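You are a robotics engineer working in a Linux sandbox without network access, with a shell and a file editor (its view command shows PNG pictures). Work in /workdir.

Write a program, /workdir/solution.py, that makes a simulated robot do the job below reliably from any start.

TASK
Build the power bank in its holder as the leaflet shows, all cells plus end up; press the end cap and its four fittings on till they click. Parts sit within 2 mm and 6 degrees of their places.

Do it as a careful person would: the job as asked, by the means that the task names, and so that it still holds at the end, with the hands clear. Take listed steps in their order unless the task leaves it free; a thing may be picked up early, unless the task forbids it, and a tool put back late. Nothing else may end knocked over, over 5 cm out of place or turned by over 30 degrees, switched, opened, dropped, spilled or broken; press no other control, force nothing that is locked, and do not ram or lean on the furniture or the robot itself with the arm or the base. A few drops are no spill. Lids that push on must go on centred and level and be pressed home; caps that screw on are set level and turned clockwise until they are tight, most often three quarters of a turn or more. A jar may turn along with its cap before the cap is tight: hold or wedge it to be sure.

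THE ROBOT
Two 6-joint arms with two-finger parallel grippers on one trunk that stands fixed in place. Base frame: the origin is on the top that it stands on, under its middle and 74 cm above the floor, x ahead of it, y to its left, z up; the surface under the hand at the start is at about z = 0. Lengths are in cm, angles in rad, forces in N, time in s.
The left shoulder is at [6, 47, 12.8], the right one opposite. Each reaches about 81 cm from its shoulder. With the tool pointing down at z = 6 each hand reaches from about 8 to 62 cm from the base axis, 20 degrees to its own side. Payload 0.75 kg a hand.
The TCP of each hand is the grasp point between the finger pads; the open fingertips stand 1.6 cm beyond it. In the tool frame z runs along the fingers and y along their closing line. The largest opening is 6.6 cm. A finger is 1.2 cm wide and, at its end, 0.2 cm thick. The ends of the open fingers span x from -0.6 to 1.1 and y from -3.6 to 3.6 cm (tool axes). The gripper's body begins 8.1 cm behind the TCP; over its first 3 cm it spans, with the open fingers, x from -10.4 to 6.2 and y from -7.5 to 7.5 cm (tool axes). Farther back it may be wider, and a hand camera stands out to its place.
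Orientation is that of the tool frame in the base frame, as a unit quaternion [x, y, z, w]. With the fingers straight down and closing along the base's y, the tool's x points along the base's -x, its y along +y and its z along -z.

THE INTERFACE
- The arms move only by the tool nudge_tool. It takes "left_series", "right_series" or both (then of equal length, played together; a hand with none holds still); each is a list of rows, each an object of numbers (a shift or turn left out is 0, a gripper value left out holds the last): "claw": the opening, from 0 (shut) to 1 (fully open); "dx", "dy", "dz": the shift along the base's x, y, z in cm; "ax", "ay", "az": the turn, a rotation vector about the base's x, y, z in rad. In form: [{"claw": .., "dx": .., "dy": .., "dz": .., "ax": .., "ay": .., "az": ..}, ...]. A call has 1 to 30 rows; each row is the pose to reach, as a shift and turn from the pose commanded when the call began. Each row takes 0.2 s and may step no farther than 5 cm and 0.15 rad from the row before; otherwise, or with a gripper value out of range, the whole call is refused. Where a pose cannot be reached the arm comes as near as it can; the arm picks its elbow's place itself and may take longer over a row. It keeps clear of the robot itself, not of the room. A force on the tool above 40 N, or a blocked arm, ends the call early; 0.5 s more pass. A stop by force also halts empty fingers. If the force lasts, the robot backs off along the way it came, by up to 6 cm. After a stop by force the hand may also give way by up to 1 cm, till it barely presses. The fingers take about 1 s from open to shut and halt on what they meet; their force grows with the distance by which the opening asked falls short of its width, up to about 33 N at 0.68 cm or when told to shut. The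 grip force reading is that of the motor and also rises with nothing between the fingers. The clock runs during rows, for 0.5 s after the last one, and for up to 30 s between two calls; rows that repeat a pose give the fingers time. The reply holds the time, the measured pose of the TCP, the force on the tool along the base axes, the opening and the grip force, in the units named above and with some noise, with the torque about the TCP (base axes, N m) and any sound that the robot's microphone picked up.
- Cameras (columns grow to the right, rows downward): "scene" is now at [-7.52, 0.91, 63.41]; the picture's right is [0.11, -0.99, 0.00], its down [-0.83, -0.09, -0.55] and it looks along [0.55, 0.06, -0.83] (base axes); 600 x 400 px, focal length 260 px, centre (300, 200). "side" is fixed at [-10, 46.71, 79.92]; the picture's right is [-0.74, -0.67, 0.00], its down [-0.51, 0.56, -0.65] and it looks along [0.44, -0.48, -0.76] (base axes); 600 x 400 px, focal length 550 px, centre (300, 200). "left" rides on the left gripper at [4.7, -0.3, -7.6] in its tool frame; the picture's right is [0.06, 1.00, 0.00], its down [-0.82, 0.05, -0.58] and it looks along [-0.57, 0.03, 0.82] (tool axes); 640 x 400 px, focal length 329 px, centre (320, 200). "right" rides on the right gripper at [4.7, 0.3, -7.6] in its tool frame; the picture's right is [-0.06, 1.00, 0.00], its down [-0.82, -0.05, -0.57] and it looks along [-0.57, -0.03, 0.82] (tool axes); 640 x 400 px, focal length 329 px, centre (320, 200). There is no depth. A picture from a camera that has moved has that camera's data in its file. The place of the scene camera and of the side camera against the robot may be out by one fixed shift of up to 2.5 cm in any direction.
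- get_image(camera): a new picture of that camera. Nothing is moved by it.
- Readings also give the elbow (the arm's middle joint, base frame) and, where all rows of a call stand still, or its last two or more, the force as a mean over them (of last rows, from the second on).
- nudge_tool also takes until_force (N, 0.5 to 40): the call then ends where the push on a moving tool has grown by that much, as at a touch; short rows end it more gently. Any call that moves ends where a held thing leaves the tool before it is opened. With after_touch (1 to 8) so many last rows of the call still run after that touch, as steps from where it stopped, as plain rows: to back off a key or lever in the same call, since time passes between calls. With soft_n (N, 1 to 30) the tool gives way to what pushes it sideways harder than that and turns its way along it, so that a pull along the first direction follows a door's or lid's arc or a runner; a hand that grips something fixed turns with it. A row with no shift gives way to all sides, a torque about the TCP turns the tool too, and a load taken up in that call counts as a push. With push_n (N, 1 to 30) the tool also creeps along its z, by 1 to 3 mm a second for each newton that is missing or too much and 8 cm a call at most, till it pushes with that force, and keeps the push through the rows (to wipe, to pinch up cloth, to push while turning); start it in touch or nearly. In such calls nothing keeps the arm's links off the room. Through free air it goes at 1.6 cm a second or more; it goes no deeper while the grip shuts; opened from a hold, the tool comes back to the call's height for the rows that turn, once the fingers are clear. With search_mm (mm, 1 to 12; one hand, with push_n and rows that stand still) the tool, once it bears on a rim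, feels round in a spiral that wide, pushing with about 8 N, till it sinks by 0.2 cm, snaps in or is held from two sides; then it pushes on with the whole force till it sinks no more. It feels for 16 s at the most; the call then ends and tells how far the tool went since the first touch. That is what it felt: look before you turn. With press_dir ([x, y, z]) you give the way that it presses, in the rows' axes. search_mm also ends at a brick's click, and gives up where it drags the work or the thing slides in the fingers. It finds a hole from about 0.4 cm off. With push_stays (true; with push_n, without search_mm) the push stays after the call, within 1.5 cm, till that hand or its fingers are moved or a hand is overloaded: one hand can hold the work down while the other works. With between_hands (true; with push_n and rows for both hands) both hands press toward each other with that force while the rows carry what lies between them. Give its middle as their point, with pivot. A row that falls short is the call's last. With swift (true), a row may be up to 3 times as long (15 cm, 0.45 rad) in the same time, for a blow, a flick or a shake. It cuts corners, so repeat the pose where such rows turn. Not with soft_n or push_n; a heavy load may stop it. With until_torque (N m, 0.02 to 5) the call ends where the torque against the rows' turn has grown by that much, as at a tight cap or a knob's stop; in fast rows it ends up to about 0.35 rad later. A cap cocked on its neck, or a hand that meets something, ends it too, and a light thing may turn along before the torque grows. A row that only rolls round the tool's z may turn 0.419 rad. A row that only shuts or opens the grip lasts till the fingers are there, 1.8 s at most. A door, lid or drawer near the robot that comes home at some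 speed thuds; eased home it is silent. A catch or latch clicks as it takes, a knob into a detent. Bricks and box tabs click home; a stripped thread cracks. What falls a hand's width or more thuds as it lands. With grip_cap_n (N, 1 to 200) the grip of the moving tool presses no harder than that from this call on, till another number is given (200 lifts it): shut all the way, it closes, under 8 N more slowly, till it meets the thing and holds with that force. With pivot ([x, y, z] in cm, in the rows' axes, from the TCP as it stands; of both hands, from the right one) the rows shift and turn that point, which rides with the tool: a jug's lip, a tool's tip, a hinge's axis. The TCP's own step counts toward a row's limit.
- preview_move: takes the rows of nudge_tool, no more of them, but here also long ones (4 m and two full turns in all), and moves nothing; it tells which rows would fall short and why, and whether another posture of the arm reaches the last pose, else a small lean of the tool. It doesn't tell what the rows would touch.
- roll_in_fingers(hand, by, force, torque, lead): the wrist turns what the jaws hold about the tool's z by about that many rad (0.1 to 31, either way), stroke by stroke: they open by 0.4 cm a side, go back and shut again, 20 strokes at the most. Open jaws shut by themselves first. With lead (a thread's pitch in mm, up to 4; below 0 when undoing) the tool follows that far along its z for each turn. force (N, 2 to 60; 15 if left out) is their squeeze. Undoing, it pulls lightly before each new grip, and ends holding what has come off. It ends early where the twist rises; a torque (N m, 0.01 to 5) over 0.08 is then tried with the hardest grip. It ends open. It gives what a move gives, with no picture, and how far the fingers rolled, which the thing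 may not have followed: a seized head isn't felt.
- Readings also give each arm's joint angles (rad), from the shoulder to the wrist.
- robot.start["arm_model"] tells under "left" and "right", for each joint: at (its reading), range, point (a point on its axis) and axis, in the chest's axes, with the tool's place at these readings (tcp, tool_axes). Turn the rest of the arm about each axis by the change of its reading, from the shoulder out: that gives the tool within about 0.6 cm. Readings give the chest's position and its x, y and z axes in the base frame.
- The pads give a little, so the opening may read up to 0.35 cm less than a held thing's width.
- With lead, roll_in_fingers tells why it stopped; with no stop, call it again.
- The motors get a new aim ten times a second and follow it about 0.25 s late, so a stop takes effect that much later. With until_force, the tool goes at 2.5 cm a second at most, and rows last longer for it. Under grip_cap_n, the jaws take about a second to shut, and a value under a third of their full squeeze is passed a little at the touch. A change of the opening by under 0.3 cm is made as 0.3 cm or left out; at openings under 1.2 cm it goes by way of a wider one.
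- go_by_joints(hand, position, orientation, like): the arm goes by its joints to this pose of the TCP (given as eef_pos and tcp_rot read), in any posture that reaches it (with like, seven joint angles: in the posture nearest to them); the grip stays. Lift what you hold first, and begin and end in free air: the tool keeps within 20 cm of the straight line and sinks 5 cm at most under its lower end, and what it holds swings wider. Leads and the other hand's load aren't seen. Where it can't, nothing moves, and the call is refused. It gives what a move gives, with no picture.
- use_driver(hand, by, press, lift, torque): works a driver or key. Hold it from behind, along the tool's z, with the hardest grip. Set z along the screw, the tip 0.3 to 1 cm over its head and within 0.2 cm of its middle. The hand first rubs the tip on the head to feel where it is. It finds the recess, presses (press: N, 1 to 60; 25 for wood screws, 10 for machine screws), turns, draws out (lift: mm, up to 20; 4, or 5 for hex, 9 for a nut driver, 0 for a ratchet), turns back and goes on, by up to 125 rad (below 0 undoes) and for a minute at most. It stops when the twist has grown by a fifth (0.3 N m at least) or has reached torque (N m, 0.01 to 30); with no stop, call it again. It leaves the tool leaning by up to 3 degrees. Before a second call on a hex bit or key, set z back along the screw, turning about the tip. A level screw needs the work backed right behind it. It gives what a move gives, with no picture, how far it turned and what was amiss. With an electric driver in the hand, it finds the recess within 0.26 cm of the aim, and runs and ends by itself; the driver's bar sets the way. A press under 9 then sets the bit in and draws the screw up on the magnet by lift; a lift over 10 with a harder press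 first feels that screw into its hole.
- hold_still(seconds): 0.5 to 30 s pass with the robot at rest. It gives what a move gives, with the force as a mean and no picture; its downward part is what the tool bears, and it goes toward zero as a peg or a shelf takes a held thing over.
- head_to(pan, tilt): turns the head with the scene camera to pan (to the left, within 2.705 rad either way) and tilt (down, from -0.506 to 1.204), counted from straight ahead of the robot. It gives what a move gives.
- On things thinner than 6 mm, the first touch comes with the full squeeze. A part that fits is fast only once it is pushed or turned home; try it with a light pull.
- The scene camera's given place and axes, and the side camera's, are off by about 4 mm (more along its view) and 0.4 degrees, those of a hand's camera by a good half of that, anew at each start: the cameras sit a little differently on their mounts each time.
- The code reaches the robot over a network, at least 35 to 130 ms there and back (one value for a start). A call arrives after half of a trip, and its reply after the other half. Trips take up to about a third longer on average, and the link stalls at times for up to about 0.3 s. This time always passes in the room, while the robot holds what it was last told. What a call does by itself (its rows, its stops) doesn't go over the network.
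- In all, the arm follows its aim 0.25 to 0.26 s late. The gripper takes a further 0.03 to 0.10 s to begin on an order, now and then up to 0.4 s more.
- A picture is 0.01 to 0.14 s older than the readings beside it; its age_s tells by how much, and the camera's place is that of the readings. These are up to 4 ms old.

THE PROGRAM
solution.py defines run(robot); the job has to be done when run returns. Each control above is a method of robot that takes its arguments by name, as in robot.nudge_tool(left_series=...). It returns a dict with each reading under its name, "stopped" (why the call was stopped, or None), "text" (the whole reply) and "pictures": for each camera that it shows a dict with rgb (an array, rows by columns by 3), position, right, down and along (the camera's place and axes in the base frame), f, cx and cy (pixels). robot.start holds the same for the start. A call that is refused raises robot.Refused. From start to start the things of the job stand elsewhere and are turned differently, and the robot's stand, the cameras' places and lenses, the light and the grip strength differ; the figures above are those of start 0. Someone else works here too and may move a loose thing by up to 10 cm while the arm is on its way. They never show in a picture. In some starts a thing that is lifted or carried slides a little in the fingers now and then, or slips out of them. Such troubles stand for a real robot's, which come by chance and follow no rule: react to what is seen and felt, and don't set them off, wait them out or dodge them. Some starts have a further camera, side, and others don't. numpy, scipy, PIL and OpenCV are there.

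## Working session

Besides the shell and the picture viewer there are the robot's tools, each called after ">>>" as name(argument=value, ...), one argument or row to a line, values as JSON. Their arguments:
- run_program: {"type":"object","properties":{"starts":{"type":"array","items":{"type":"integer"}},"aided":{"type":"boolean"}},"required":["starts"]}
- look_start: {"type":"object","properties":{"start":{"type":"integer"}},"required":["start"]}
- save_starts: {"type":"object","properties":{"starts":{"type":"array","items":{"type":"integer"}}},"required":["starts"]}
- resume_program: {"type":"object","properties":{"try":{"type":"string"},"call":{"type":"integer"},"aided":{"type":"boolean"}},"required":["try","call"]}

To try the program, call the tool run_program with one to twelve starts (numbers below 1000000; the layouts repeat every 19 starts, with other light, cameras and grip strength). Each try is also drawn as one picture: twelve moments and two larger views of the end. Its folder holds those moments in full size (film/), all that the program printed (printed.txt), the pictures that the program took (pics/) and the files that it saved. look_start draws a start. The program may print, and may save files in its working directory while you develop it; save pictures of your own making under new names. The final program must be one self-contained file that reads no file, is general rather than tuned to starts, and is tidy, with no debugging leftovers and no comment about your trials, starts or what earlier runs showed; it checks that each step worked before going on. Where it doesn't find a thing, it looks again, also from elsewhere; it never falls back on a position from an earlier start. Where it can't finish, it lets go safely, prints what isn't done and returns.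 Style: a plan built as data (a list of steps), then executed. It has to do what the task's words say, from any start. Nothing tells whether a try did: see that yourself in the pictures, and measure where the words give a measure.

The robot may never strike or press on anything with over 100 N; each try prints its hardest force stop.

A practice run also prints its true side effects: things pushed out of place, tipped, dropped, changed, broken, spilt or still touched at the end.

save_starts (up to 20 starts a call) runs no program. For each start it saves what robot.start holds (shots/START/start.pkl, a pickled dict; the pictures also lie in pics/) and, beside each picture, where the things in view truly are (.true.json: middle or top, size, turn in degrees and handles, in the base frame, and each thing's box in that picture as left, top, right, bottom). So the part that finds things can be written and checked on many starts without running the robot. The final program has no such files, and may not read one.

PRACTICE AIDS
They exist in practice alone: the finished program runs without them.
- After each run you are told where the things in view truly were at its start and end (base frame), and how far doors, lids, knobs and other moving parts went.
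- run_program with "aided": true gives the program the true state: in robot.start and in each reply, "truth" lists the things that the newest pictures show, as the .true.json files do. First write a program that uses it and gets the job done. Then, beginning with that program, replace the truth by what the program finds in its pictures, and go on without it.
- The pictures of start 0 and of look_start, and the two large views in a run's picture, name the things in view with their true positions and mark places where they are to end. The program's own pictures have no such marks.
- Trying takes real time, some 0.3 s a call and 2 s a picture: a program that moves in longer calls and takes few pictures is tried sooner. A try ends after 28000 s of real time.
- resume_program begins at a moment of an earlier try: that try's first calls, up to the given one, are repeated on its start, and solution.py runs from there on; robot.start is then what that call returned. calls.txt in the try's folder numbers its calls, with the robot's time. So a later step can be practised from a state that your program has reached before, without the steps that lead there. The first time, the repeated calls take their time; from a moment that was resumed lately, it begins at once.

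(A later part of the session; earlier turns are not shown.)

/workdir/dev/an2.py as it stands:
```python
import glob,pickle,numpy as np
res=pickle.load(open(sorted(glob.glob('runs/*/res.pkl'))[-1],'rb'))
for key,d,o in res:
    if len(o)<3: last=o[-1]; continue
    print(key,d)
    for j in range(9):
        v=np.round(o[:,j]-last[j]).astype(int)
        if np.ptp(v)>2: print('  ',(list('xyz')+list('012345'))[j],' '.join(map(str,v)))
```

```bash
cd /workdir; python3 dev/an2.py
```

```text
dy{'dz': 0.45} 0.02
   x 0 2 1 8 10 6 10 7 7 7 3 8 8 10 9 5 7 12 8 7 4 6 7 7 9
   y 6 10 16 18 18 18 18 20 22 21 22 25 31 33 36 38 39 41 42 45 51 53 55 55 59
   z 28 31 30 33 32 33 32 33 32 27 28 27 29 17 16 19 21 16 14 14 19 18 17 16 14
   0 1 3 3 5 5 5 5 5 7 7 7 7 8 8 10 10 10 12 12 12 14 14 14 15 15
   1 0 2 2 2 2 2 2 2 4 4 4 4 4 4 4 4 4 4 4 6 6 6 6 6 6
   2 -11 -13 -13 -13 -13 -13 -13 -14 -14 -14 -14 -14 -14 -11 -11 -13 -13 -13 -11 -11 -13 -13 -13 -13 -13
   4 9 9 11 9 9 11 9 11 11 11 13 11 11 7 7 11 11 7 9 11 11 11 9 11 9
   5 2 3 3 5 5 5 5 5 7 7 7 7 9 9 9 10 10 10 10 12 12 14 14 14 16
dyNone 0.06
   x -1 -1 0 0 -1 0 2 -1 0 1 0 1 1 0 1 1 1 -1 -1 1 0 0 0 2 2
   y 9 10 20 21 30 31 41 49 49 61 71 72 83 83 94 96 105 114 115 123 130 139 140 149 151
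   z -2 -3 -4 -5 -5 -5 -7 -5 -5 -6 -8 -8 -4 -5 -6 -6 -7 -8 -7 -9 -9 -7 -7 -8 -8
   0 4 4 6 6 9 9 11 14 14 16 20 20 23 23 25 25 28 30 30 32 35 37 37 41 41
   5 1 1 5 5 7 8 10 12 12 15 17 17 21 21 22 22 26 28 29 31 33 36 36 40 40
dyNone 0.25
   x -2 -4 -4 -6 -9 -12 -6 -3 -6 -11 -12 -6 -7 -9 -11 -12 -11 -14 -4 -8
   y 23 44 67 96 113 143 159 188 218 246 271 298 321 347 373 390 414 440 470 496
   z 1 3 5 8 7 9 -2 -3 -1 -1 -2 0 3 2 0 1 1 2 3 2
   0 6 12 18 25 30 37 42 49 56 63 70 77 82 89 96 101 107 114 121 128
   1 0 0 0 0 0 0 3 5 5 5 7 9 10 10 12 12 14 16 19 19
   2 0 0 -1 -1 -3 -3 -5 -7 -7 -8 -8 -14 -14 -15 -15 -17 -19 -21 -26 -28
   4 0 0 1 1 1 1 1 1 1 1 1 1 1 1 1 1 1 1 1 3
   5 7 14 19 24 29 38 43 50 57 64 71 78 84 90 96 101 108 113 120 127
ay{'dz': 0.45} 0.0012
   x 8 11 10 9 9 15 12 8 8 8 9 9 10 11 11 12 12 8 6 7 8 5 9 11 7 7 7 5 14 14
   y 1 1 1 1 1 2 2 -3 -3 -3 -1 -1 -1 -1 -1 0 0 -1 0 0 0 6 3 4 3 3 3 2 6 6
   z 26 25 25 24 26 25 23 26 26 22 21 23 26 25 25 22 20 24 28 28 27 34 22 21 24 23 22 19 31 30
   0 0 0 0 0 0 0 0 -4 -4 -4 -4 -4 -4 -4 -4 -4 -4 -4 -2 -2 -2 -4 -4 -4 -4 -4 -4 -4 -4 -4
   1 1 12 12 12 12 12 12 12 12 15 15 15 15 17 17 19 21 21 22 22 22 22 26 26 26 26 26 29 29 31
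   2 -12 -22 -24 -24 -24 -24 -24 -26 -26 -27 -27 -29 -29 -29 -31 -33 -34 -36 -38 -38 -38 -40 -41 -41 -43 -43 -43 -45 -50 -50
   3 0 0 0 0 0 0 0 3 3 3 3 3 3 3 3 3 3 3 3 3 3 7 9 7 7 7 7 7 7 7
   4 10 22 22 22 24 21 22 26 26 29 29 31 31 31 33 33 36 40 43 43 43 47 47 47 50 50 50 54 56 56
   5 0 0 0 0 0 0 0 -3 -3 -3 -3 -3 -3 -3 -3 -3 -3 -3 -3 -3 -3 -3 -3 -3 -3 -3 -3 -3 -3 -3
dzNone -0.05
   x -1 0 -1 -1 4 4 5 6 5 4 6 5 5 4 5 4 4 3 2 6 6 6 3 3 1
   y -1 -3 -3 -2 -3 -3 -3 -1 -1 -1 -2 -2 1 1 -3 -3 0 0 0 -2 -2 0 -3 -3 -2
   z -5 -19 -23 -24 -27 -29 -31 -47 -49 -51 -63 -65 -72 -74 -85 -88 -99 -101 -103 -105 -107 -115 -123 -126 -140
   2 2 5 7 7 7 9 9 14 14 16 17 19 21 23 24 26 30 30 30 31 31 33 37 38 42
   4 0 -4 -6 -6 -9 -9 -11 -16 -16 -16 -20 -20 -23 -25 -27 -28 -32 -32 -32 -35 -35 -37 -39 -41 -44
dzNone -0.3
   x -8 -4 -9 -2 -10 -14 -18 -8 -12 -7 -8 -14 -5 -12 -13 -8 -13 -8 -12 -5
   y -6 -2 -4 -4 -7 -5 -8 -7 -5 -7 -5 -7 -6 -8 -8 -5 -5 -6 -6 -5
   z -39 -66 -95 -123 -159 -186 -214 -245 -276 -304 -335 -365 -398 -426 -453 -481 -507 -540 -568 -604
   1 0 2 2 4 4 4 6 9 12 14 16 16 21 23 23 28 28 33 35 40
   2 12 19 28 33 46 56 65 68 75 82 91 98 105 112 121 124 131 136 143 149
   4 -11 -21 -30 -39 -51 -59 -70 -79 -87 -96 -107 -115 -126 -136 -145 -152 -161 -171 -180 -189
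   5 0 0 0 -1 -1 -1 -1 -1 -1 -1 -1 -1 -1 -1 -1 -1 -1 -1 -3 -3
```

```bash
cd /workdir; ls; wc -l src/* dev/*.py; ls runs
```

```text
dev
pics
runs
shots
solution.py
src
start0
v
   75 src/10_geom.py
  107 src/20_solid.py
   32 src/30_parts.py
  212 src/40_fit.py
   34 src/45_hand.py
   17 dev/an1.py
    8 dev/an2.py
   47 dev/base0.py
   38 dev/bundle.py
   28 dev/cal1.py
   20 dev/cal2.py
   44 dev/fing.py
   27 dev/kin0.py
   12 dev/sheet.py
   24 dev/vis.py
  725 total
002_start7
003_start7
004_start0
005_start0
006_start0
007_start0
008_start0
009_start0
010_start0
```

```bash
cd /workdir; cat src/10_geom.py src/20_solid.py src/30_parts.py
```

```text
import numpy as np
import cv2
from scipy.ndimage import gaussian_filter1d
from scipy.spatial.transform import Rotation

# ---------------------------------------------------------------- geometry
# Lengths are in cm.  A pose is a 4 x 4 matrix.

EX, EY, EZ = np.eye(3)
DEG = np.pi / 180


def unit(v):
    v = np.asarray(v, float)
    return v / np.maximum(np.linalg.norm(v, axis=-1, keepdims=True), 1e-12)


def wrap(angle, period=2 * np.pi):
    return (angle + period / 2) % period - period / 2


def pose(t=(0, 0, 0), rot=None):
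    T = np.eye(4)
    T[:3, 3] = t
    if rot is not None:
        T[:3, :3] = rot
    return T


def shift(x=0.0, y=0.0, z=0.0):
    return pose((x, y, z))


def spin(axis, angle):
    return pose(rot=Rotation.from_rotvec(np.asarray(axis) * angle).as_matrix())


def flat(x, y, z, yaw=0.0):
    return shift(x, y, z) @ spin(EZ, yaw)


def inv(T):
    return pose(-T[:3, :3].T @ T[:3, 3], T[:3, :3].T)


def apply(T, points):
    return np.asarray(points, float) @ T[:3, :3].T + T[:3, 3]


def step6(v):
    """The pose of a shift and a rotation vector."""
    return pose(v[:3], Rotation.from_rotvec(v[3:]).as_matrix())


def log6(T):
    return np.r_[T[:3, 3], Rotation.from_matrix(T[:3, :3]).as_rotvec()]


def gap6(A, B):
    """Shift and rotation vector, in base axes, that take pose A to pose B."""
    return np.r_[B[:3, 3] - A[:3, 3], Rotation.from_matrix(B[:3, :3] @ A[:3, :3].T).as_rotvec()]


def moved(T, v):
    """Pose T after a shift and a turn about its own origin, both in base axes."""
    return pose(T[:3, 3] + v[:3], Rotation.from_rotvec(v[3:]).as_matrix() @ T[:3, :3])


def yaw_of(T):
    return np.arctan2(T[1, 0], T[0, 0])


def tilt_of(T):
    return np.arccos(np.clip(T[2, 2], -1, 1))


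# ---------------------------------------------------------------- shapes

COLOUR = dict(
    wood=(.70, .57, .40), teal=(.12, .58, .63), steel=(.27, .27, .29), base=(.20, .20, .21),
    bore=(.03, .03, .03), brass=(.72, .57, .25), white=(.85, .85, .85), grey=(.45, .45, .45),
    purple=(.45, .30, .68), orange=(.85, .47, .17), green=(.13, .38, .22), blue=(.12, .28, .60),
    red=(.75, .15, .13), yellow=(.85, .75, .27), black=(.10, .10, .10), brown=(.45, .30, .20),
    tin=(.55, .55, .55), gold=(.62, .52, .25), usb=(.15, .25, .55))
SIDE_LIGHT = 0.6


def disc(r, x=0.0, y=0.0, n=24):
    a = np.arange(n) * 2 * np.pi / n
    return np.c_[np.cos(a), np.sin(a)] * r / np.cos(np.pi / n) ** (2 / 3) + (x, y)


def rect(w, h, x=0.0, y=0.0, r=0.0):
    quarters = []
    for k, (sx, sy) in enumerate(((1, 1), (-1, 1), (-1, -1), (1, -1))):
        a = (k + np.linspace(0, 1, 5 if r else 1)) * np.pi / 2
        quarters.append(np.c_[np.cos(a), np.sin(a)] * r + (sx * (w / 2 - r) + x, sy * (h / 2 - r) + y))
    return np.vstack(quarters)


class Slab:
    """An outline with holes, drawn out from z0 to z1.  `edges` tells which of its edges are fitted:
    t(op), b(ottom), v(ertical), h(ole tops), f(eet of holes)."""

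    def __init__(self, outline, z0, z1, colour, holes=(), side=None, wall=None, edges='tbvhf'):
        rings = [np.asarray(outline, float)] + [h[::-1] for h in holes]
        self.a = np.vstack(rings)
        self.e = np.vstack([np.roll(r, -1, 0) - r for r in rings])
        self.before = np.vstack([r - np.roll(r, 1, 0) for r in rings])
        self.in_hole = np.arange(len(self.a)) >= len(rings[0])
        self.z0, self.z1, self.edges = z0, z1, edges
        self.lo, self.hi = np.r_[self.a.min(0), z0], np.r_[self.a.max(0), z1]
        top = np.array(COLOUR[colour])
        self.paint = np.array([top, np.array(COLOUR[side or colour]) * SIDE_LIGHT,
                               np.array(COLOUR[wall or colour]) * SIDE_LIGHT * 0.8])

    def cast(self, o, d):
        """For rays from o along d: the indices of those that hit, their range and their colour."""
        with np.errstate(divide='ignore', invalid='ignore'):
            t0, t1 = (self.lo - o) / d, (self.hi - o) / d
            leave = np.maximum(t0, t1).min(1)
            rays = np.flatnonzero((np.minimum(t0, t1).max(1) <= leave) & (leave > 0))
            if not len(rays):
                return rays, rays, np.zeros((0, 3))
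            d = d[rays]
            w = self.a - o[:2]
            det = d[:, :1] * self.e[:, 1] - d[:, 1:2] * self.e[:, 0]
            t = (w[:, 0] * self.e[:, 1] - w[:, 1] * self.e[:, 0]) / det
            s = (w[:, 0] * d[:, 1:2] - w[:, 1] * d[:, :1]) / det
            crosses = (s >= 0) & (s < 1)
            z = o[2] + t * d[:, 2:]
            walls = np.where(crosses & (t > 0) & (z >= self.z0) & (z <= self.z1), t, np.inf)
            nearest = walls.argmin(1)
            reach, face = walls.min(1), 1 + self.in_hole[nearest]
            lid = ((self.z1 if o[2] > self.z1 else self.z0) - o[2]) / d[:, 2]
            on_lid = ((crosses & (t > lid[:, None])).sum(1) % 2 == 1) & (lid > 0) & (lid < reach)
        reach, face = np.where(on_lid, lid, reach), np.where(on_lid, 0, face)
        hit = np.isfinite(reach)
        return rays[hit], reach[hit], self.paint[face[hit]]

    def samples(self, eye, pitch):
        """Points along the edges that may show from the eye, with their directions."""
        length = np.linalg.norm(self.e, axis=1)
        along = np.arange(pitch / 2, length.sum(), pitch)
        k = np.searchsorted(np.cumsum(length), along)
        part = (along - np.cumsum(length)[k]) / length[k] + 1
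        xy, way = self.a[k] + self.e[k] * part[:, None], np.c_[unit(self.e[k]), np.zeros(len(k))]
        points, ways = [np.zeros((0, 3))], [np.zeros((0, 3))]
        for key, z, hole in (('t', self.z1, False), ('b', self.z0, False),
                             ('h', self.z1, True), ('f', self.z0, True)):
            if key in self.edges:
                pick = self.in_hole[k] == hole
                points.append(np.c_[xy[pick], np.full(pick.sum(), z)])
                ways.append(way[pick])
        if 'v' in self.edges:
            to_eye = eye[:2] - self.a
            faces = [e[:, 1] * to_eye[:, 0] - e[:, 0] * to_eye[:, 1] > 0 for e in (self.e, self.before)]
            z = np.arange(self.z0 + min(pitch, self.z1 - self.z0) / 2, self.z1, pitch)
            for corner in self.a[(faces[0] != faces[1]) & ~self.in_hole]:
                points.append(np.c_[np.tile(corner, (len(z), 1)), z])
                ways.append(np.tile(EZ, (len(z), 1)))
        return np.vstack(points), np.vstack(ways)


class Body:
    """A shape at a pose."""

    def __init__(self, name, slabs, T=None):
        self.name, self.slabs, self.T = name, slabs, np.eye(4) if T is None else T

    @property
    def pos(self):
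        return self.T[:3, 3]

    def cast(self, origin, dirs, reach, colour):
        """Updates range and colour of those rays that meet this body first."""
        o, d = apply(inv(self.T), origin), dirs @ self.T[:3, :3]
        for slab in self.slabs:
            rays, t, paint = slab.cast(o, d)
            first = t < reach[rays]
            reach[rays[first]], colour[rays[first]] = t[first], paint[first]


# ---------------------------------------------------------------- the parts (x is the long axis, z = 0 the foot)

D = dict(plate_z=0.77, br_h=2.0, br_x=7.408, br_y=2.293, br_t=0.72, br_lx=2.119, br_gap=0.17,
         fl_h=1.2, up_l=12.638, up_w=2.417, base_h=2.39, bore=0.939, pitch=2.057, floor=0.4, contact=0.4,
         rack_r=1.0, plate_r=0.57, plate_l=17, plate_w=8)
CORNERS = ((1, 1), (1, -1), (-1, 1), (-1, -1))


def holder_shape():
    slabs = [Slab(rect(D['plate_l'], D['plate_w'], r=D['plate_r']), 0, D['plate_z'], 'steel')]
    x, y, t, lx, g = (D[k] for k in ('br_x', 'br_y', 'br_t', 'br_lx', 'br_gap'))
    for sx, sy in CORNERS:
        ell = np.array([(x, g), (x, y), (x - lx, y), (x - lx, y - t), (x - t, y - t), (x - t, g)]) * (sx, sy)
        slabs.append(Slab(ell[::sx * sy], D['plate_z'], D['br_h'], 'brass'))
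    return slabs


def base_shape():
    xs = (np.arange(6) - 2.5) * D['pitch']
    bores = [disc(D['bore'], x) for x in xs]
    return [Slab(rect(13.1, 2.9, r=0.45), 0, D['fl_h'], 'base', edges=''),
            Slab(rect(D['up_l'], D['up_w'], r=0.3), D['fl_h'], D['base_h'], 'base', bores, wall='bore', edges='th')]


def mat_shape():
    return [Slab(rect(68, 28, r=1.0), 0, 0.3, 'teal', edges='tb')]


def rack_shape():
    return [Slab(rect(12.4, 9.2), 0, 1.5, 'white', [disc(D['rack_r'], x, y) for x in (-4.2, 0, 4.2) for y in (-2.7, 2.7)], edges='tbvh')]
```

```bash
cd /workdir; cat src/40_fit.py src/45_hand.py
```

```text
# ---------------------------------------------------------------- fitting shapes to pictures

class View:
    """A picture with the pose T of its camera; `hand` holds the fingers that stand in it."""

    def __init__(self, picture, T=None, hand=None):
        self.rgb = np.asarray(picture['rgb'], np.float32) / 255
        self.f = picture['f']
        self.centre = np.array([picture['cx'], picture['cy']]) - 0.5
        self.size = np.array(self.rgb.shape[1::-1])
        axes = np.array([picture[k] for k in ('right', 'down', 'along')], float).T
        self.read = pose(picture['position'], Rotation.from_matrix(axes).as_matrix())
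        self.T = self.read.copy() if T is None else T
        self.hand = hand

    @property
    def pos(self):
        return self.T[:3, 3]

    def project(self, points):
        p = apply(inv(self.T), points)
        return p[..., :2] / np.maximum(p[..., 2:], 0.5) * self.f + self.centre

    def rays(self, uv):
        uv = np.asarray(uv, float)
        return np.concatenate([(uv - self.centre) / self.f, np.ones(uv.shape[:-1] + (1,))], -1) @ self.T[:3, :3].T

    def on_level(self, uv, z):
        d = self.rays(uv)
        return self.pos + d * ((z - self.pos[2]) / np.minimum(d[..., 2:], -1e-3))

    def inside(self, uv, margin=0):
        return ((uv >= margin) & (uv <= self.size - 1 - margin)).all(-1)

    def sample(self, uv, image=None):
        uv = np.asarray(uv, np.float32)
        return cv2.remap(self.rgb if image is None else image, uv[..., 0], uv[..., 1], cv2.INTER_LINEAR,
                         borderMode=cv2.BORDER_REPLICATE)

    def look(self, uv, scene):
        """Depth and colour that the scene should show at these pixels."""
        d = self.rays(uv)
        reach = -self.pos[2] / np.minimum(d[:, 2], -1e-3)
        colour = np.tile(COLOUR['wood'], (len(d), 1))
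        for body in scene:
            body.cast(self.pos, d, reach, colour)
        if self.hand is not None:
            self.hand.cast(self, uv, reach, colour)
        return reach, colour


class Edges:
    """The edge points of a body that show in a view, each with the change of colour to expect across it."""

    def __init__(self, view, body, scene, spacing=4.0):
        self.view, self.body = view, body
        eye = apply(inv(body.T), view.pos)
        found = []
        for slab in body.slabs:
            near = np.linalg.norm(np.clip(eye, slab.lo, slab.hi) - eye)
            found.append(slab.samples(eye, spacing * max(near, 6) / view.f))
        self.p, self.way = (np.vstack(part) for part in zip(*found))
        uv, normal, depth = self.project()
        self.keep(view.inside(uv, 4) & (depth > 2))
        uv, normal, depth = self.project()
        n = len(uv)
        probes = np.vstack([uv + normal * s for s in (-0.4, 0.4, -2.0, 2.0)])
        reach, colour = view.look(probes, scene if body in scene else [body, *scene])
        reach, colour = reach.reshape(4, n), colour.reshape(4, n, 3)
        slack = 0.04 + 2.5 * depth / view.f
        shows = (reach[:2].min(0) > depth - slack) & (np.abs(reach[:2] - depth).min(0) < slack)
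        change, wide = colour[1] - colour[0], colour[3] - colour[2]
        alone = np.linalg.norm(change - wide, axis=1) < 0.4 * np.linalg.norm(change, axis=1)
        grey = change.mean(1, keepdims=True)
        hue = [c / (c.mean(1, keepdims=True) + 0.08) for c in colour[:2]]
        tinted = np.linalg.norm(np.diff(hue[1] - hue[0], axis=1), axis=1)[:, None] > 0.3
        self.tint = unit(np.where(tinted, change - 0.7 * grey, change))
        self.contrast = np.abs((change * self.tint).sum(1))
        self.trust = np.where(alone, 1.0, 0.25) * np.where(tinted[:, 0] | (np.abs(grey[:, 0]) > 0.3), 1.0, 0.6)
        free = view.hand.clear(view, uv, depth) if view.hand is not None else True
        self.keep(shows & free & (self.contrast > 0.05))

    def __len__(self):
        return len(self.p)

    def keep(self, which):
        for key in ('p', 'way', 'tint', 'contrast', 'trust'):
            if hasattr(self, key):
                setattr(self, key, getattr(self, key)[which])

    def project(self):
        to_view = inv(self.view.T) @ self.body.T
        p, way = apply(to_view, self.p), self.way @ to_view[:3, :3].T
        depth = np.maximum(p[:, 2:], 0.5)
        along = unit(way[:, :2] - p[:, :2] * way[:, 2:] / depth)
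        return p[:, :2] / depth * self.view.f + self.view.centre, along[:, ::-1] * (1, -1), p[:, 2]

    def slopes(self, span):
        """Offsets across each edge point, and how strongly the picture changes there as expected."""
        uv, normal, _ = self.project()
        s = np.arange(-span - 2, span + 2.1, 0.5)
        line = uv[:, None] + normal[:, None] * s[:, None]
        aside = normal[:, None, ::-1] * (1, -1)
        profile = sum(self.view.sample(line + aside * k) for k in (-1.2, 0, 1.2)) / 3
        slope = gaussian_filter1d(np.einsum('nsc,nc->ns', profile, self.tint), 1.2, axis=1, order=1) * 2
        level = gaussian_filter1d(profile.mean(2), 3.0, axis=1)
        return s, slope, slope / (0.012 + 0.05 * level + 0.06 * self.contrast[:, None])

    def measure(self, span):
        """Finds each point's edge in the picture: where it lies, and how sure that is."""
        uv, normal, _ = self.project()
        s, slope, strength = self.slopes(span)
        mid, left, right = slope[:, 1:-1], slope[:, :-2], slope[:, 2:]
        strength, s = strength[:, 1:-1], s[1:-1]
        score = np.where((mid > left) & (mid >= right) & (strength > 0.12),
                         np.minimum(np.abs(strength), 2.0) ** 0.7 * np.exp(-(s / span) ** 2), 0)
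        row, best = np.arange(len(uv)), score.argmax(1)
        l, m, r = left[row, best], mid[row, best], right[row, best]
        offset = s[best] + np.clip(0.25 * (r - l) / np.maximum(2 * m - l - r, 1e-9), -0.25, 0.25)
        self.seen, self.normal = uv + normal * offset[:, None], normal
        self.sure = np.where(score[row, best] > 0, np.minimum(strength[row, best], 1.0), 0)

    def misfit(self):
        """The pixel errors, and their derivatives by a motion of the body in the camera's frame."""
        p = apply(inv(self.view.T) @ self.body.T, self.p)
        xy = p[:, :2] / p[:, 2:]
        error = ((xy * self.view.f + self.view.centre - self.seen) * self.normal).sum(1)
        by_shift = np.c_[self.normal, -(xy * self.normal).sum(1)] * self.view.f / p[:, 2:]
        return error, np.c_[by_shift, np.cross(p, by_shift)]

    def agreement(self):
        """The share of the expected edges that the picture shows where they should be."""
        if not len(self):
            return 0.0
        self.measure(2.0)
        good = (np.abs(self.misfit()[0]) < 1.0) * np.minimum(self.sure * 3, 1)
        return float((good * self.trust).sum() / self.trust.sum())


def adjoint(T):
    """Carries a small motion (shift, turn) from the frame T into the frame that T is given in."""
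    R, t = T[:3, :3], T[:3, 3]
    return np.block([[R, np.cross(t, R, axisb=0, axisc=0)], [np.zeros((3, 3)), R]])


class Free:
    """An unknown motion of some views and bodies together, about the frame `about`, with its likely size."""

    def __init__(self, members, about, cm, deg):
        self.members, self.about = members, step6(log6(about))
        self.sigma = np.maximum(np.r_[np.broadcast_to(cm, 3), np.broadcast_to(deg, 3) * DEG], 1e-5)
        self.x = np.zeros(6)

    def advance(self, dx):
        motion = self.about @ step6(dx) @ inv(self.about)
        self.about = self.about @ step6(dx)
        self.x = self.x + dx
        for member in self.members:
            member.T = motion @ member.T


def solve(edges, frees, scale):
    """One robust Gauss-Newton step; returns the covariance of the unknowns."""
    sigma = np.concatenate([f.sigma for f in frees])
    H = np.diag(sigma ** -2)
    g = np.concatenate([f.x for f in frees]) / sigma ** 2
    for e in edges:
        error, by_motion = e.misfit()
        J = np.hstack([by_motion @ adjoint(inv(e.view.T) @ f.about) * ((e.body in f.members) - (e.view in f.members))
                       for f in frees])
        w = e.sure * e.trust / (1 + (error / scale) ** 2) ** 2 / max(scale, 1.0) ** 2
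        H += J.T @ (J * w[:, None])
        g += J.T @ (w * error)
    covariance = np.linalg.inv(H)
    dx = -covariance @ g
    for k, f in enumerate(frees):
        f.advance(dx[6 * k:6 * k + 6])
    return covariance


def refine(pairs, frees, scene, spans=(6, 4, 2.5, 2)):
    """Moves the unknowns until each (view, body) pair lines up.  Returns the edges and the covariance."""
    edges = []
    for k, span in enumerate(spans):
        if k % 2 == 0:
            edges = [Edges(view, body, scene) for view, body in pairs]
        used = [e for e in edges if len(e)]
        for _ in range(2):
            for e in used:
                e.measure(span)
            for _ in range(2):
                covariance = solve(used, frees, span * 0.45)
    return edges, covariance


def best_slide(edges, reach):
    """The shift in the picture, up to `reach` pixels, at which these edges of one view match best."""
    view = edges[0].view
    uv, normal, _ = (np.concatenate(part) for part in zip(*[e.project() for e in edges]))
    tint, contrast, trust = (np.concatenate([getattr(e, key) for e in edges]) for key in ('tint', 'contrast', 'trust'))
    some = np.arange(len(uv))[::len(uv) // 400 + 1]
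    soft = cv2.GaussianBlur(view.rgb, (0, 0), 1.2)
    steps = np.arange(-reach, reach + 0.1, 1.5)
    slides = np.stack(np.meshgrid(steps, steps), -1).reshape(-1, 2)
    at = uv[some, None] + slides
    across = normal[some, None] * 1.5
    change = np.einsum('nsc,nc->ns', view.sample(at + across, soft) - view.sample(at - across, soft), tint[some])
    score = trust[some] @ np.clip(change / (0.03 + 0.35 * contrast[some, None]), -0.3, 1) / trust[some].sum()
    best = (score * (1 - 0.12 * (slides ** 2).sum(1) / reach ** 2)).argmax()
    return slides[best], score[best]


class Fingers:
    """The outline of both fingers in their own camera's picture.  `mount` is the camera's pose in the tool frame."""

    TIP = np.array([(0.93, 0.0, 1.68), (-0.13, 0.0, 1.68)])
    BACK, FRONT = np.array([-2.04, 0.53, -3.5]), np.array([1.80, 2.76, -3.5])
    KNUCKLE = np.array([(2.35, 1.0, -4.0), (2.35, 9.0, -4.0), (0.0, 9.0, -5.0), (0.0, 1.0, -5.0)])

    def __init__(self, view, mount, width):
        self.mount, self.width = mount, width
        self.mask = np.zeros(view.rgb.shape[:2], np.uint8)
        for side in (-1, 1):
            wedge = np.vstack([self.TIP, self.BACK, (-2.04, 9.0, -3.5), (1.0, 9.0, -3.5), self.FRONT])
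            for outline in (wedge, self.KNUCKLE):
                uv = self.pixels(view, outline, side)
                cv2.fillPoly(self.mask, [np.round(uv * 16).astype(np.int32)], 1, shift=4)
        self.near = cv2.dilate(self.mask, np.ones((9, 9), np.uint8))

    def pixels(self, view, points, side):
        p = apply(inv(self.mount), (points + (0, self.width / 2, 0)) * (1, side, 1))
        return p[:, :2] / p[:, 2:] * view.f + view.centre

    @staticmethod
    def at(mask, uv):
        return mask[np.clip(np.round(uv[:, 1]).astype(int), 0, mask.shape[0] - 1),
                    np.clip(np.round(uv[:, 0]).astype(int), 0, mask.shape[1] - 1)] > 0

    def cast(self, view, uv, reach, colour):
        hidden = self.at(self.mask, uv)
        reach[hidden], colour[hidden] = 1.0, COLOUR['black']

    def clear(self, view, uv, depth):
        return ~self.at(self.near, uv)
```

```bash
cd /workdir; cat dev/base0.py dev/kin0.py dev/sheet.py dev/vis.py dev/cal1.py dev/bundle.py
```

```text
import numpy as np, cv2, pickle, time
from scipy.spatial.transform import Rotation as Rot
np.set_printoptions(precision=2,suppress=True,linewidth=160)
DOWN = Rot.from_quat([0,1,0,0])
def ori(yaw=0,pitch=0,roll=0):
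    return Rot.from_euler('z',yaw,degrees=True)*Rot.from_euler('x',roll,degrees=True)*Rot.from_euler('y',pitch,degrees=True)*DOWN
class X:
    def __init__(s,robot):
        s.r=robot; s.o=robot.start; st=s.o
        s.cmd={h: [np.array(st[h+'_eef_pos']), Rot.from_quat(st[h+'_tcp_rot'])] for h in ('left','right')}
        s.log=[]; s.pics=[]
    def rec(s,kind,h,o,**kw):
        s.o=o
        s.log.append(dict(kind=kind,h=h,cmd=(s.cmd[h][0].copy(),s.cmd[h][1].as_quat()),o={k:v for k,v in o.items() if k!='pictures'},**kw))
    def pos(s,h): return np.array(s.o[h+'_eef_pos'])
    def rot(s,h): return Rot.from_quat(s.o[h+'_tcp_rot'])
    def move(s,h,p,R=None,claw=None,step=3.0,hold=0,quiet=False,**kw):
        p0,R0=s.cmd[h]
        if R is None: R=R0
        d=np.array(p)-p0; rv=(R*R0.inv()).as_rotvec()
        n=int(max(1,np.ceil(np.linalg.norm(d)/step),np.ceil(np.linalg.norm(rv)/0.13)))
        if n+hold>30:
            s.move(h,p0+d/2,Rot.from_rotvec(rv/2)*R0,claw,step,0,True,**kw)
            return s.move(h,p,R,claw,step,hold,quiet,**kw)
        rows=[]
        for i in list(range(1,n+1))+[n]*hold:
            f=i/n
            r=dict(dx=d[0]*f,dy=d[1]*f,dz=d[2]*f,ax=rv[0]*f,ay=rv[1]*f,az=rv[2]*f)
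            if claw is not None: r['claw']=claw
            rows.append(r)
        o=s.r.nudge_tool(**{h+'_series':rows},**kw)
        s.cmd[h]=[np.array(p,float),R]
        s.rec('move',h,o)
        extra=[k+': '+str(v) for k,v in o.items() if not k.startswith(('left_','right_','chest','head','text','pictures','left joints','right joints')) and k not in('t','truth') and v]
        if not quiet or extra: print('move',h,np.array(p),'err',s.pos(h)-p,np.degrees((s.rot(h)*R.inv()).as_rotvec()),'F',o[h+'_force'],'w',o[h+'_width'],o['t'],extra or '')
        return o
    def pic(s,c,tag=''):
        o=s.r.get_image(camera=c)
        p=dict(o['pictures'][c]); p.update(cam=c,tag=tag,truth=o.get('truth'),read={k:v for k,v in s.o.items() if k not in('pictures','text','truth')})
        s.pics.append(p); return p
    def look(s,h,pt,dist,yaw=0,pitch=0,tag='',fwd=18):
        R=ori(yaw,pitch)
        d=np.array([-np.sin(np.radians(fwd)),0,np.cos(np.radians(fwd))])
        p=np.array(pt)-R.apply(np.array([4.7,0,-7.6])+dist*d)
        s.move(h,p,R,hold=2); return s.pic(h,tag)
    def save(s):
        pickle.dump(dict(log=s.log,pics=s.pics,start={k:v for k,v in s.r.start.items() if k!='pictures'}),open('log.pkl','wb'))
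import numpy as np,pickle
from scipy.spatial.transform import Rotation as Rot
np.set_printoptions(precision=2,suppress=True,linewidth=200)
J=[0,1,3,4,5,6]
class Kin:
    def __init__(s,start,h):
        m=start['arm_model'][h]
        s.at=np.array(m['at'])[J]; s.pt=np.array(m['point'])[J]+np.array([0,0,12.8]); s.ax=np.array(m['axis'])[J]
        s.ax/=np.linalg.norm(s.ax,axis=1)[:,None]
        s.tcp=np.array(m['tcp'])+[0,0,12.8]; s.R=Rot.from_matrix(np.array(m['tool_axes']).T).as_matrix()
    def fk(s,q):
        R=np.eye(3); t=np.zeros(3); axs=[];pts=[]
        for i in range(6):
            axs.append(R@s.ax[i]); pts.append(R@s.pt[i]+t)
            Q=Rot.from_rotvec(s.ax[i]*(q[i]-s.at[i])).as_matrix()
            t=t+R@(s.pt[i]-Q@s.pt[i]); R=R@Q
        p=R@s.tcp+t
        axs=np.array(axs); Jm=np.vstack([np.cross(axs,p-np.array(pts)).T,axs.T])
        return p,R@s.R,Jm
    def ik(s,p,R,q):
        q=np.array(q,float)
        for i in range(30):
            a,B,Jm=s.fk(q)
            e=np.r_[p-a,Rot.from_matrix(R@B.T).as_rotvec()]
            d=np.linalg.solve(Jm,e); q+=d*min(1,0.3/np.abs(d).max()) if np.abs(d).max()>0 else 0
            if np.abs(d).max()<1e-7: break
        return q
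import sys,pickle,cv2,numpy as np
def sheet(ims,cols,out='/workdir/v/a.png'):
    h=max(i.shape[0] for i in ims); w=max(i.shape[1] for i in ims)
    ims=[cv2.copyMakeBorder(i,0,h-i.shape[0],0,w-i.shape[1],0) for i in ims]
    while len(ims)%cols: ims.append(ims[0]*0)
    cv2.imwrite(out,np.vstack([np.hstack(ims[i:i+cols]) for i in range(0,len(ims),cols)]))
def gam(im,g=0.6): return (255*(im/255.)**g).astype(np.uint8)
def crop(p,cx,cy,w,h,z,g=0.7,rot=True):
    im=p['rgb'][:,:,::-1] if isinstance(p,dict) else p
    if rot: im=cv2.rotate(im,cv2.ROTATE_180)
    M=np.array([[z,0,-(cx-w/2)*z],[0,z,-(cy-h/2)*z]],float)
    return gam(cv2.warpAffine(np.ascontiguousarray(im),M,(int(w*z),int(h*z)),flags=cv2.INTER_CUBIC),g)
import glob,sys,pickle,time
sys.path.insert(0,'/workdir/dev')
from sheet import *
def load(upto='99'):
    src=''.join(open(f).read() for f in sorted(glob.glob('/workdir/src/*.py')) if f.split('/')[-1][:2]<=upto)
    return src
def overlay(view,edges,z=2,box=None,g=0.7,rot=True):
    im=gam((view.rgb[:,:,::-1]*255).astype(np.uint8),g)
    if box is None: box=(0,0,im.shape[1],im.shape[0])
    x0,y0,x1,y1=box
    M=np.array([[z,0,-(x0-0.5)*z-0.5],[0,z,-(y0-0.5)*z-0.5]],float)
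    im=cv2.warpAffine(im,M,(int((x1-x0)*z),int((y1-y0)*z)),flags=cv2.INTER_CUBIC)
    for e in edges:
        if not len(e): continue
        e.measure(2.0); uv,n,_=e.project(); err=e.misfit()[0]
        for p,r,s in zip(uv,err,e.sure):
            q=M@np.r_[p,1]
            c=(0,255,0) if s>0 and abs(r)<0.6 else (0,255,255) if s>0 and abs(r)<1.2 else (0,0,255)
            cv2.circle(im,(int(round(q[0]*16)),int(round(q[1]*16))),16,c,-1,cv2.LINE_AA,4)
    return cv2.rotate(im,cv2.ROTATE_180) if rot else im
def autobox(edges,w,h):
    uv=np.vstack([e.project()[0] for e in edges]); c=(uv.min(0)+uv.max(0))/2
    return (c[0]-w/2,c[1]-h/2,c[0]+w/2,c[1]+h/2)
np.set_printoptions(precision=2,suppress=True,linewidth=200)
from vis import *
exec(load('45'))
def tcp(p):
    h=p['cam'];r=p['read']; return pose(r[h+'_eef_pos'],Rotation.from_quat(r[h+'_tcp_rot']).as_matrix())
MOUNT={'right':step6(np.array([4.7204, 0.3573, -7.5327, -0.4675, -0.4981, 1.5743])),'left':step6(np.array([4.6621, -0.3177, -7.5712, -0.4908, -0.4631, 1.459]))}
def mkview(p,dy=0):
    v=View(p); v.hand=Fingers(v,shift(0,-dy,0)@MOUNT[p['cam']],p['read'][p['cam']+'_width']); v.p=p; return v
Y=-np.pi/2
def scene0(hx=30.3,hy=-1.5):
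    return [Body('holder',holder_shape(),flat(hx,hy,.3,Y)),Body('base',base_shape(),flat(hx,hy,1.1,Y)),Body('mat',mat_shape(),flat(hx+5.5,hy,0,Y)),Body('rack',rack_shape(),flat(hx-1,hy+17.5,.3,Y))]
def turn_view(v,s):
    v.T=v.T@step6(np.array([0,0,0,s[1]/v.f,-s[0]/v.f,0]))
def locate(v,S,bodies):
    e=[Edges(v,b,S) for b in bodies]; e=[x for x in e if len(x)]
    s,sc=best_slide(e,40); turn_view(v,s)
    f=Free([v],v.T,1.0,3)
    e,c=refine([(v,b) for b in bodies],[f],S,(10,8,6,4,3,2))
    return e,s,sc
if __name__=='__main__':
    d=pickle.load(open('runs/004_start0/log.pkl','rb')); P=d['pics']
    S=scene0(); ims=[]
    for i in (6,8,11,42):
        v=mkview(P[i],0.23*(P[i]['cam']=='right')); t=time.time()
        e,s,sc=locate(v,S,S[:2])
        g=gap6(v.read,v.T)
        print(i,s,sc,g[:3],g[3:]/DEG,[round(x.agreement(),2) for x in e],time.time()-t)
        ims.append(overlay(v,e,2.2,autobox(e[:1],420,230)))
    sheet(ims,2)
from scipy.spatial import cKDTree
def dense(slabs,eye):
    f=[s.samples(eye,0.02) for s in slabs]; return np.vstack([a for a,b in f]),np.vstack([b for a,b in f])
def bundle(pairs,frees,scene,shapes,keys,spans,sig=0.3,spacing=4.0):
    """shapes: body name -> function"""
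    D0={k:D[k] for k in keys}
    for span in spans:
        for b in {b for v,b in pairs}: b.slabs=shapes[b.name]()
        edges=[Edges(v,b,scene(v) if callable(scene) else scene,spacing) for v,b in pairs]; edges=[e for e in edges if len(e)]
        pert={}
        for k in keys:
            D[k]+=0.01; pert[k]={n:f() for n,f in shapes.items()}; D[k]-=0.01
        n=len(keys); m=6*len(frees)
        sigma=np.r_[np.concatenate([f.sigma for f in frees]),np.full(n,sig)]
        H=np.diag(sigma**-2.); g=np.r_[np.concatenate([f.x for f in frees]),[D[k]-D0[k] for k in keys]]/sigma**2
        errs=[]
        for e in edges:
            e.measure(span); err,bm=e.misfit()
            J=np.zeros((len(e),m+n))
            for i,f in enumerate(frees):
                s=(e.body in f.members)-(e.view in f.members)
                if s: J[:,6*i:6*i+6]=bm@adjoint(inv(e.view.T)@f.about)*s
            eye=apply(inv(e.body.T),e.view.pos); Rc=(inv(e.view.T)@e.body.T)[:3,:3]
            for j,k in enumerate(keys):
                sl=[a for a,b in zip(pert[k][e.body.name],e.body.slabs) if not(a.a.shape==b.a.shape and np.allclose(a.a,b.a) and a.z0==b.z0 and a.z1==b.z1)]
                if not sl: continue
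                p,w=dense(pert[k][e.body.name],eye)
                i=cKDTree(np.c_[p,w*0.05]).query(np.c_[e.p,e.way*0.05])[1]
                dp=p[i]-e.p; dp-=w[i]*(dp*w[i]).sum(1)[:,None]
                J[:,m+j]=((dp/0.01)@Rc.T*bm[:,:3]).sum(1)
            sc=span*0.45
            w=e.sure*e.trust/(1+(err/sc)**2)**2/max(sc,1)**2
            H+=J.T@(J*w[:,None]); g+=J.T@(w*err); errs.append(np.abs(err[e.sure>0]))
        C=np.linalg.inv(H); dx=-C@g
        for i,f in enumerate(frees): f.advance(dx[6*i:6*i+6])
        for j,k in enumerate(keys): D[k]+=dx[m+j]
    print('median err',np.median(np.concatenate(errs)).round(3),' '.join(f'{k}={D[k]:.3f}({np.sqrt(C[m+j,m+j]):.3f})' for j,k in enumerate(keys)))
    for b in {b for v,b in pairs}: b.slabs=shapes[b.name]()
```

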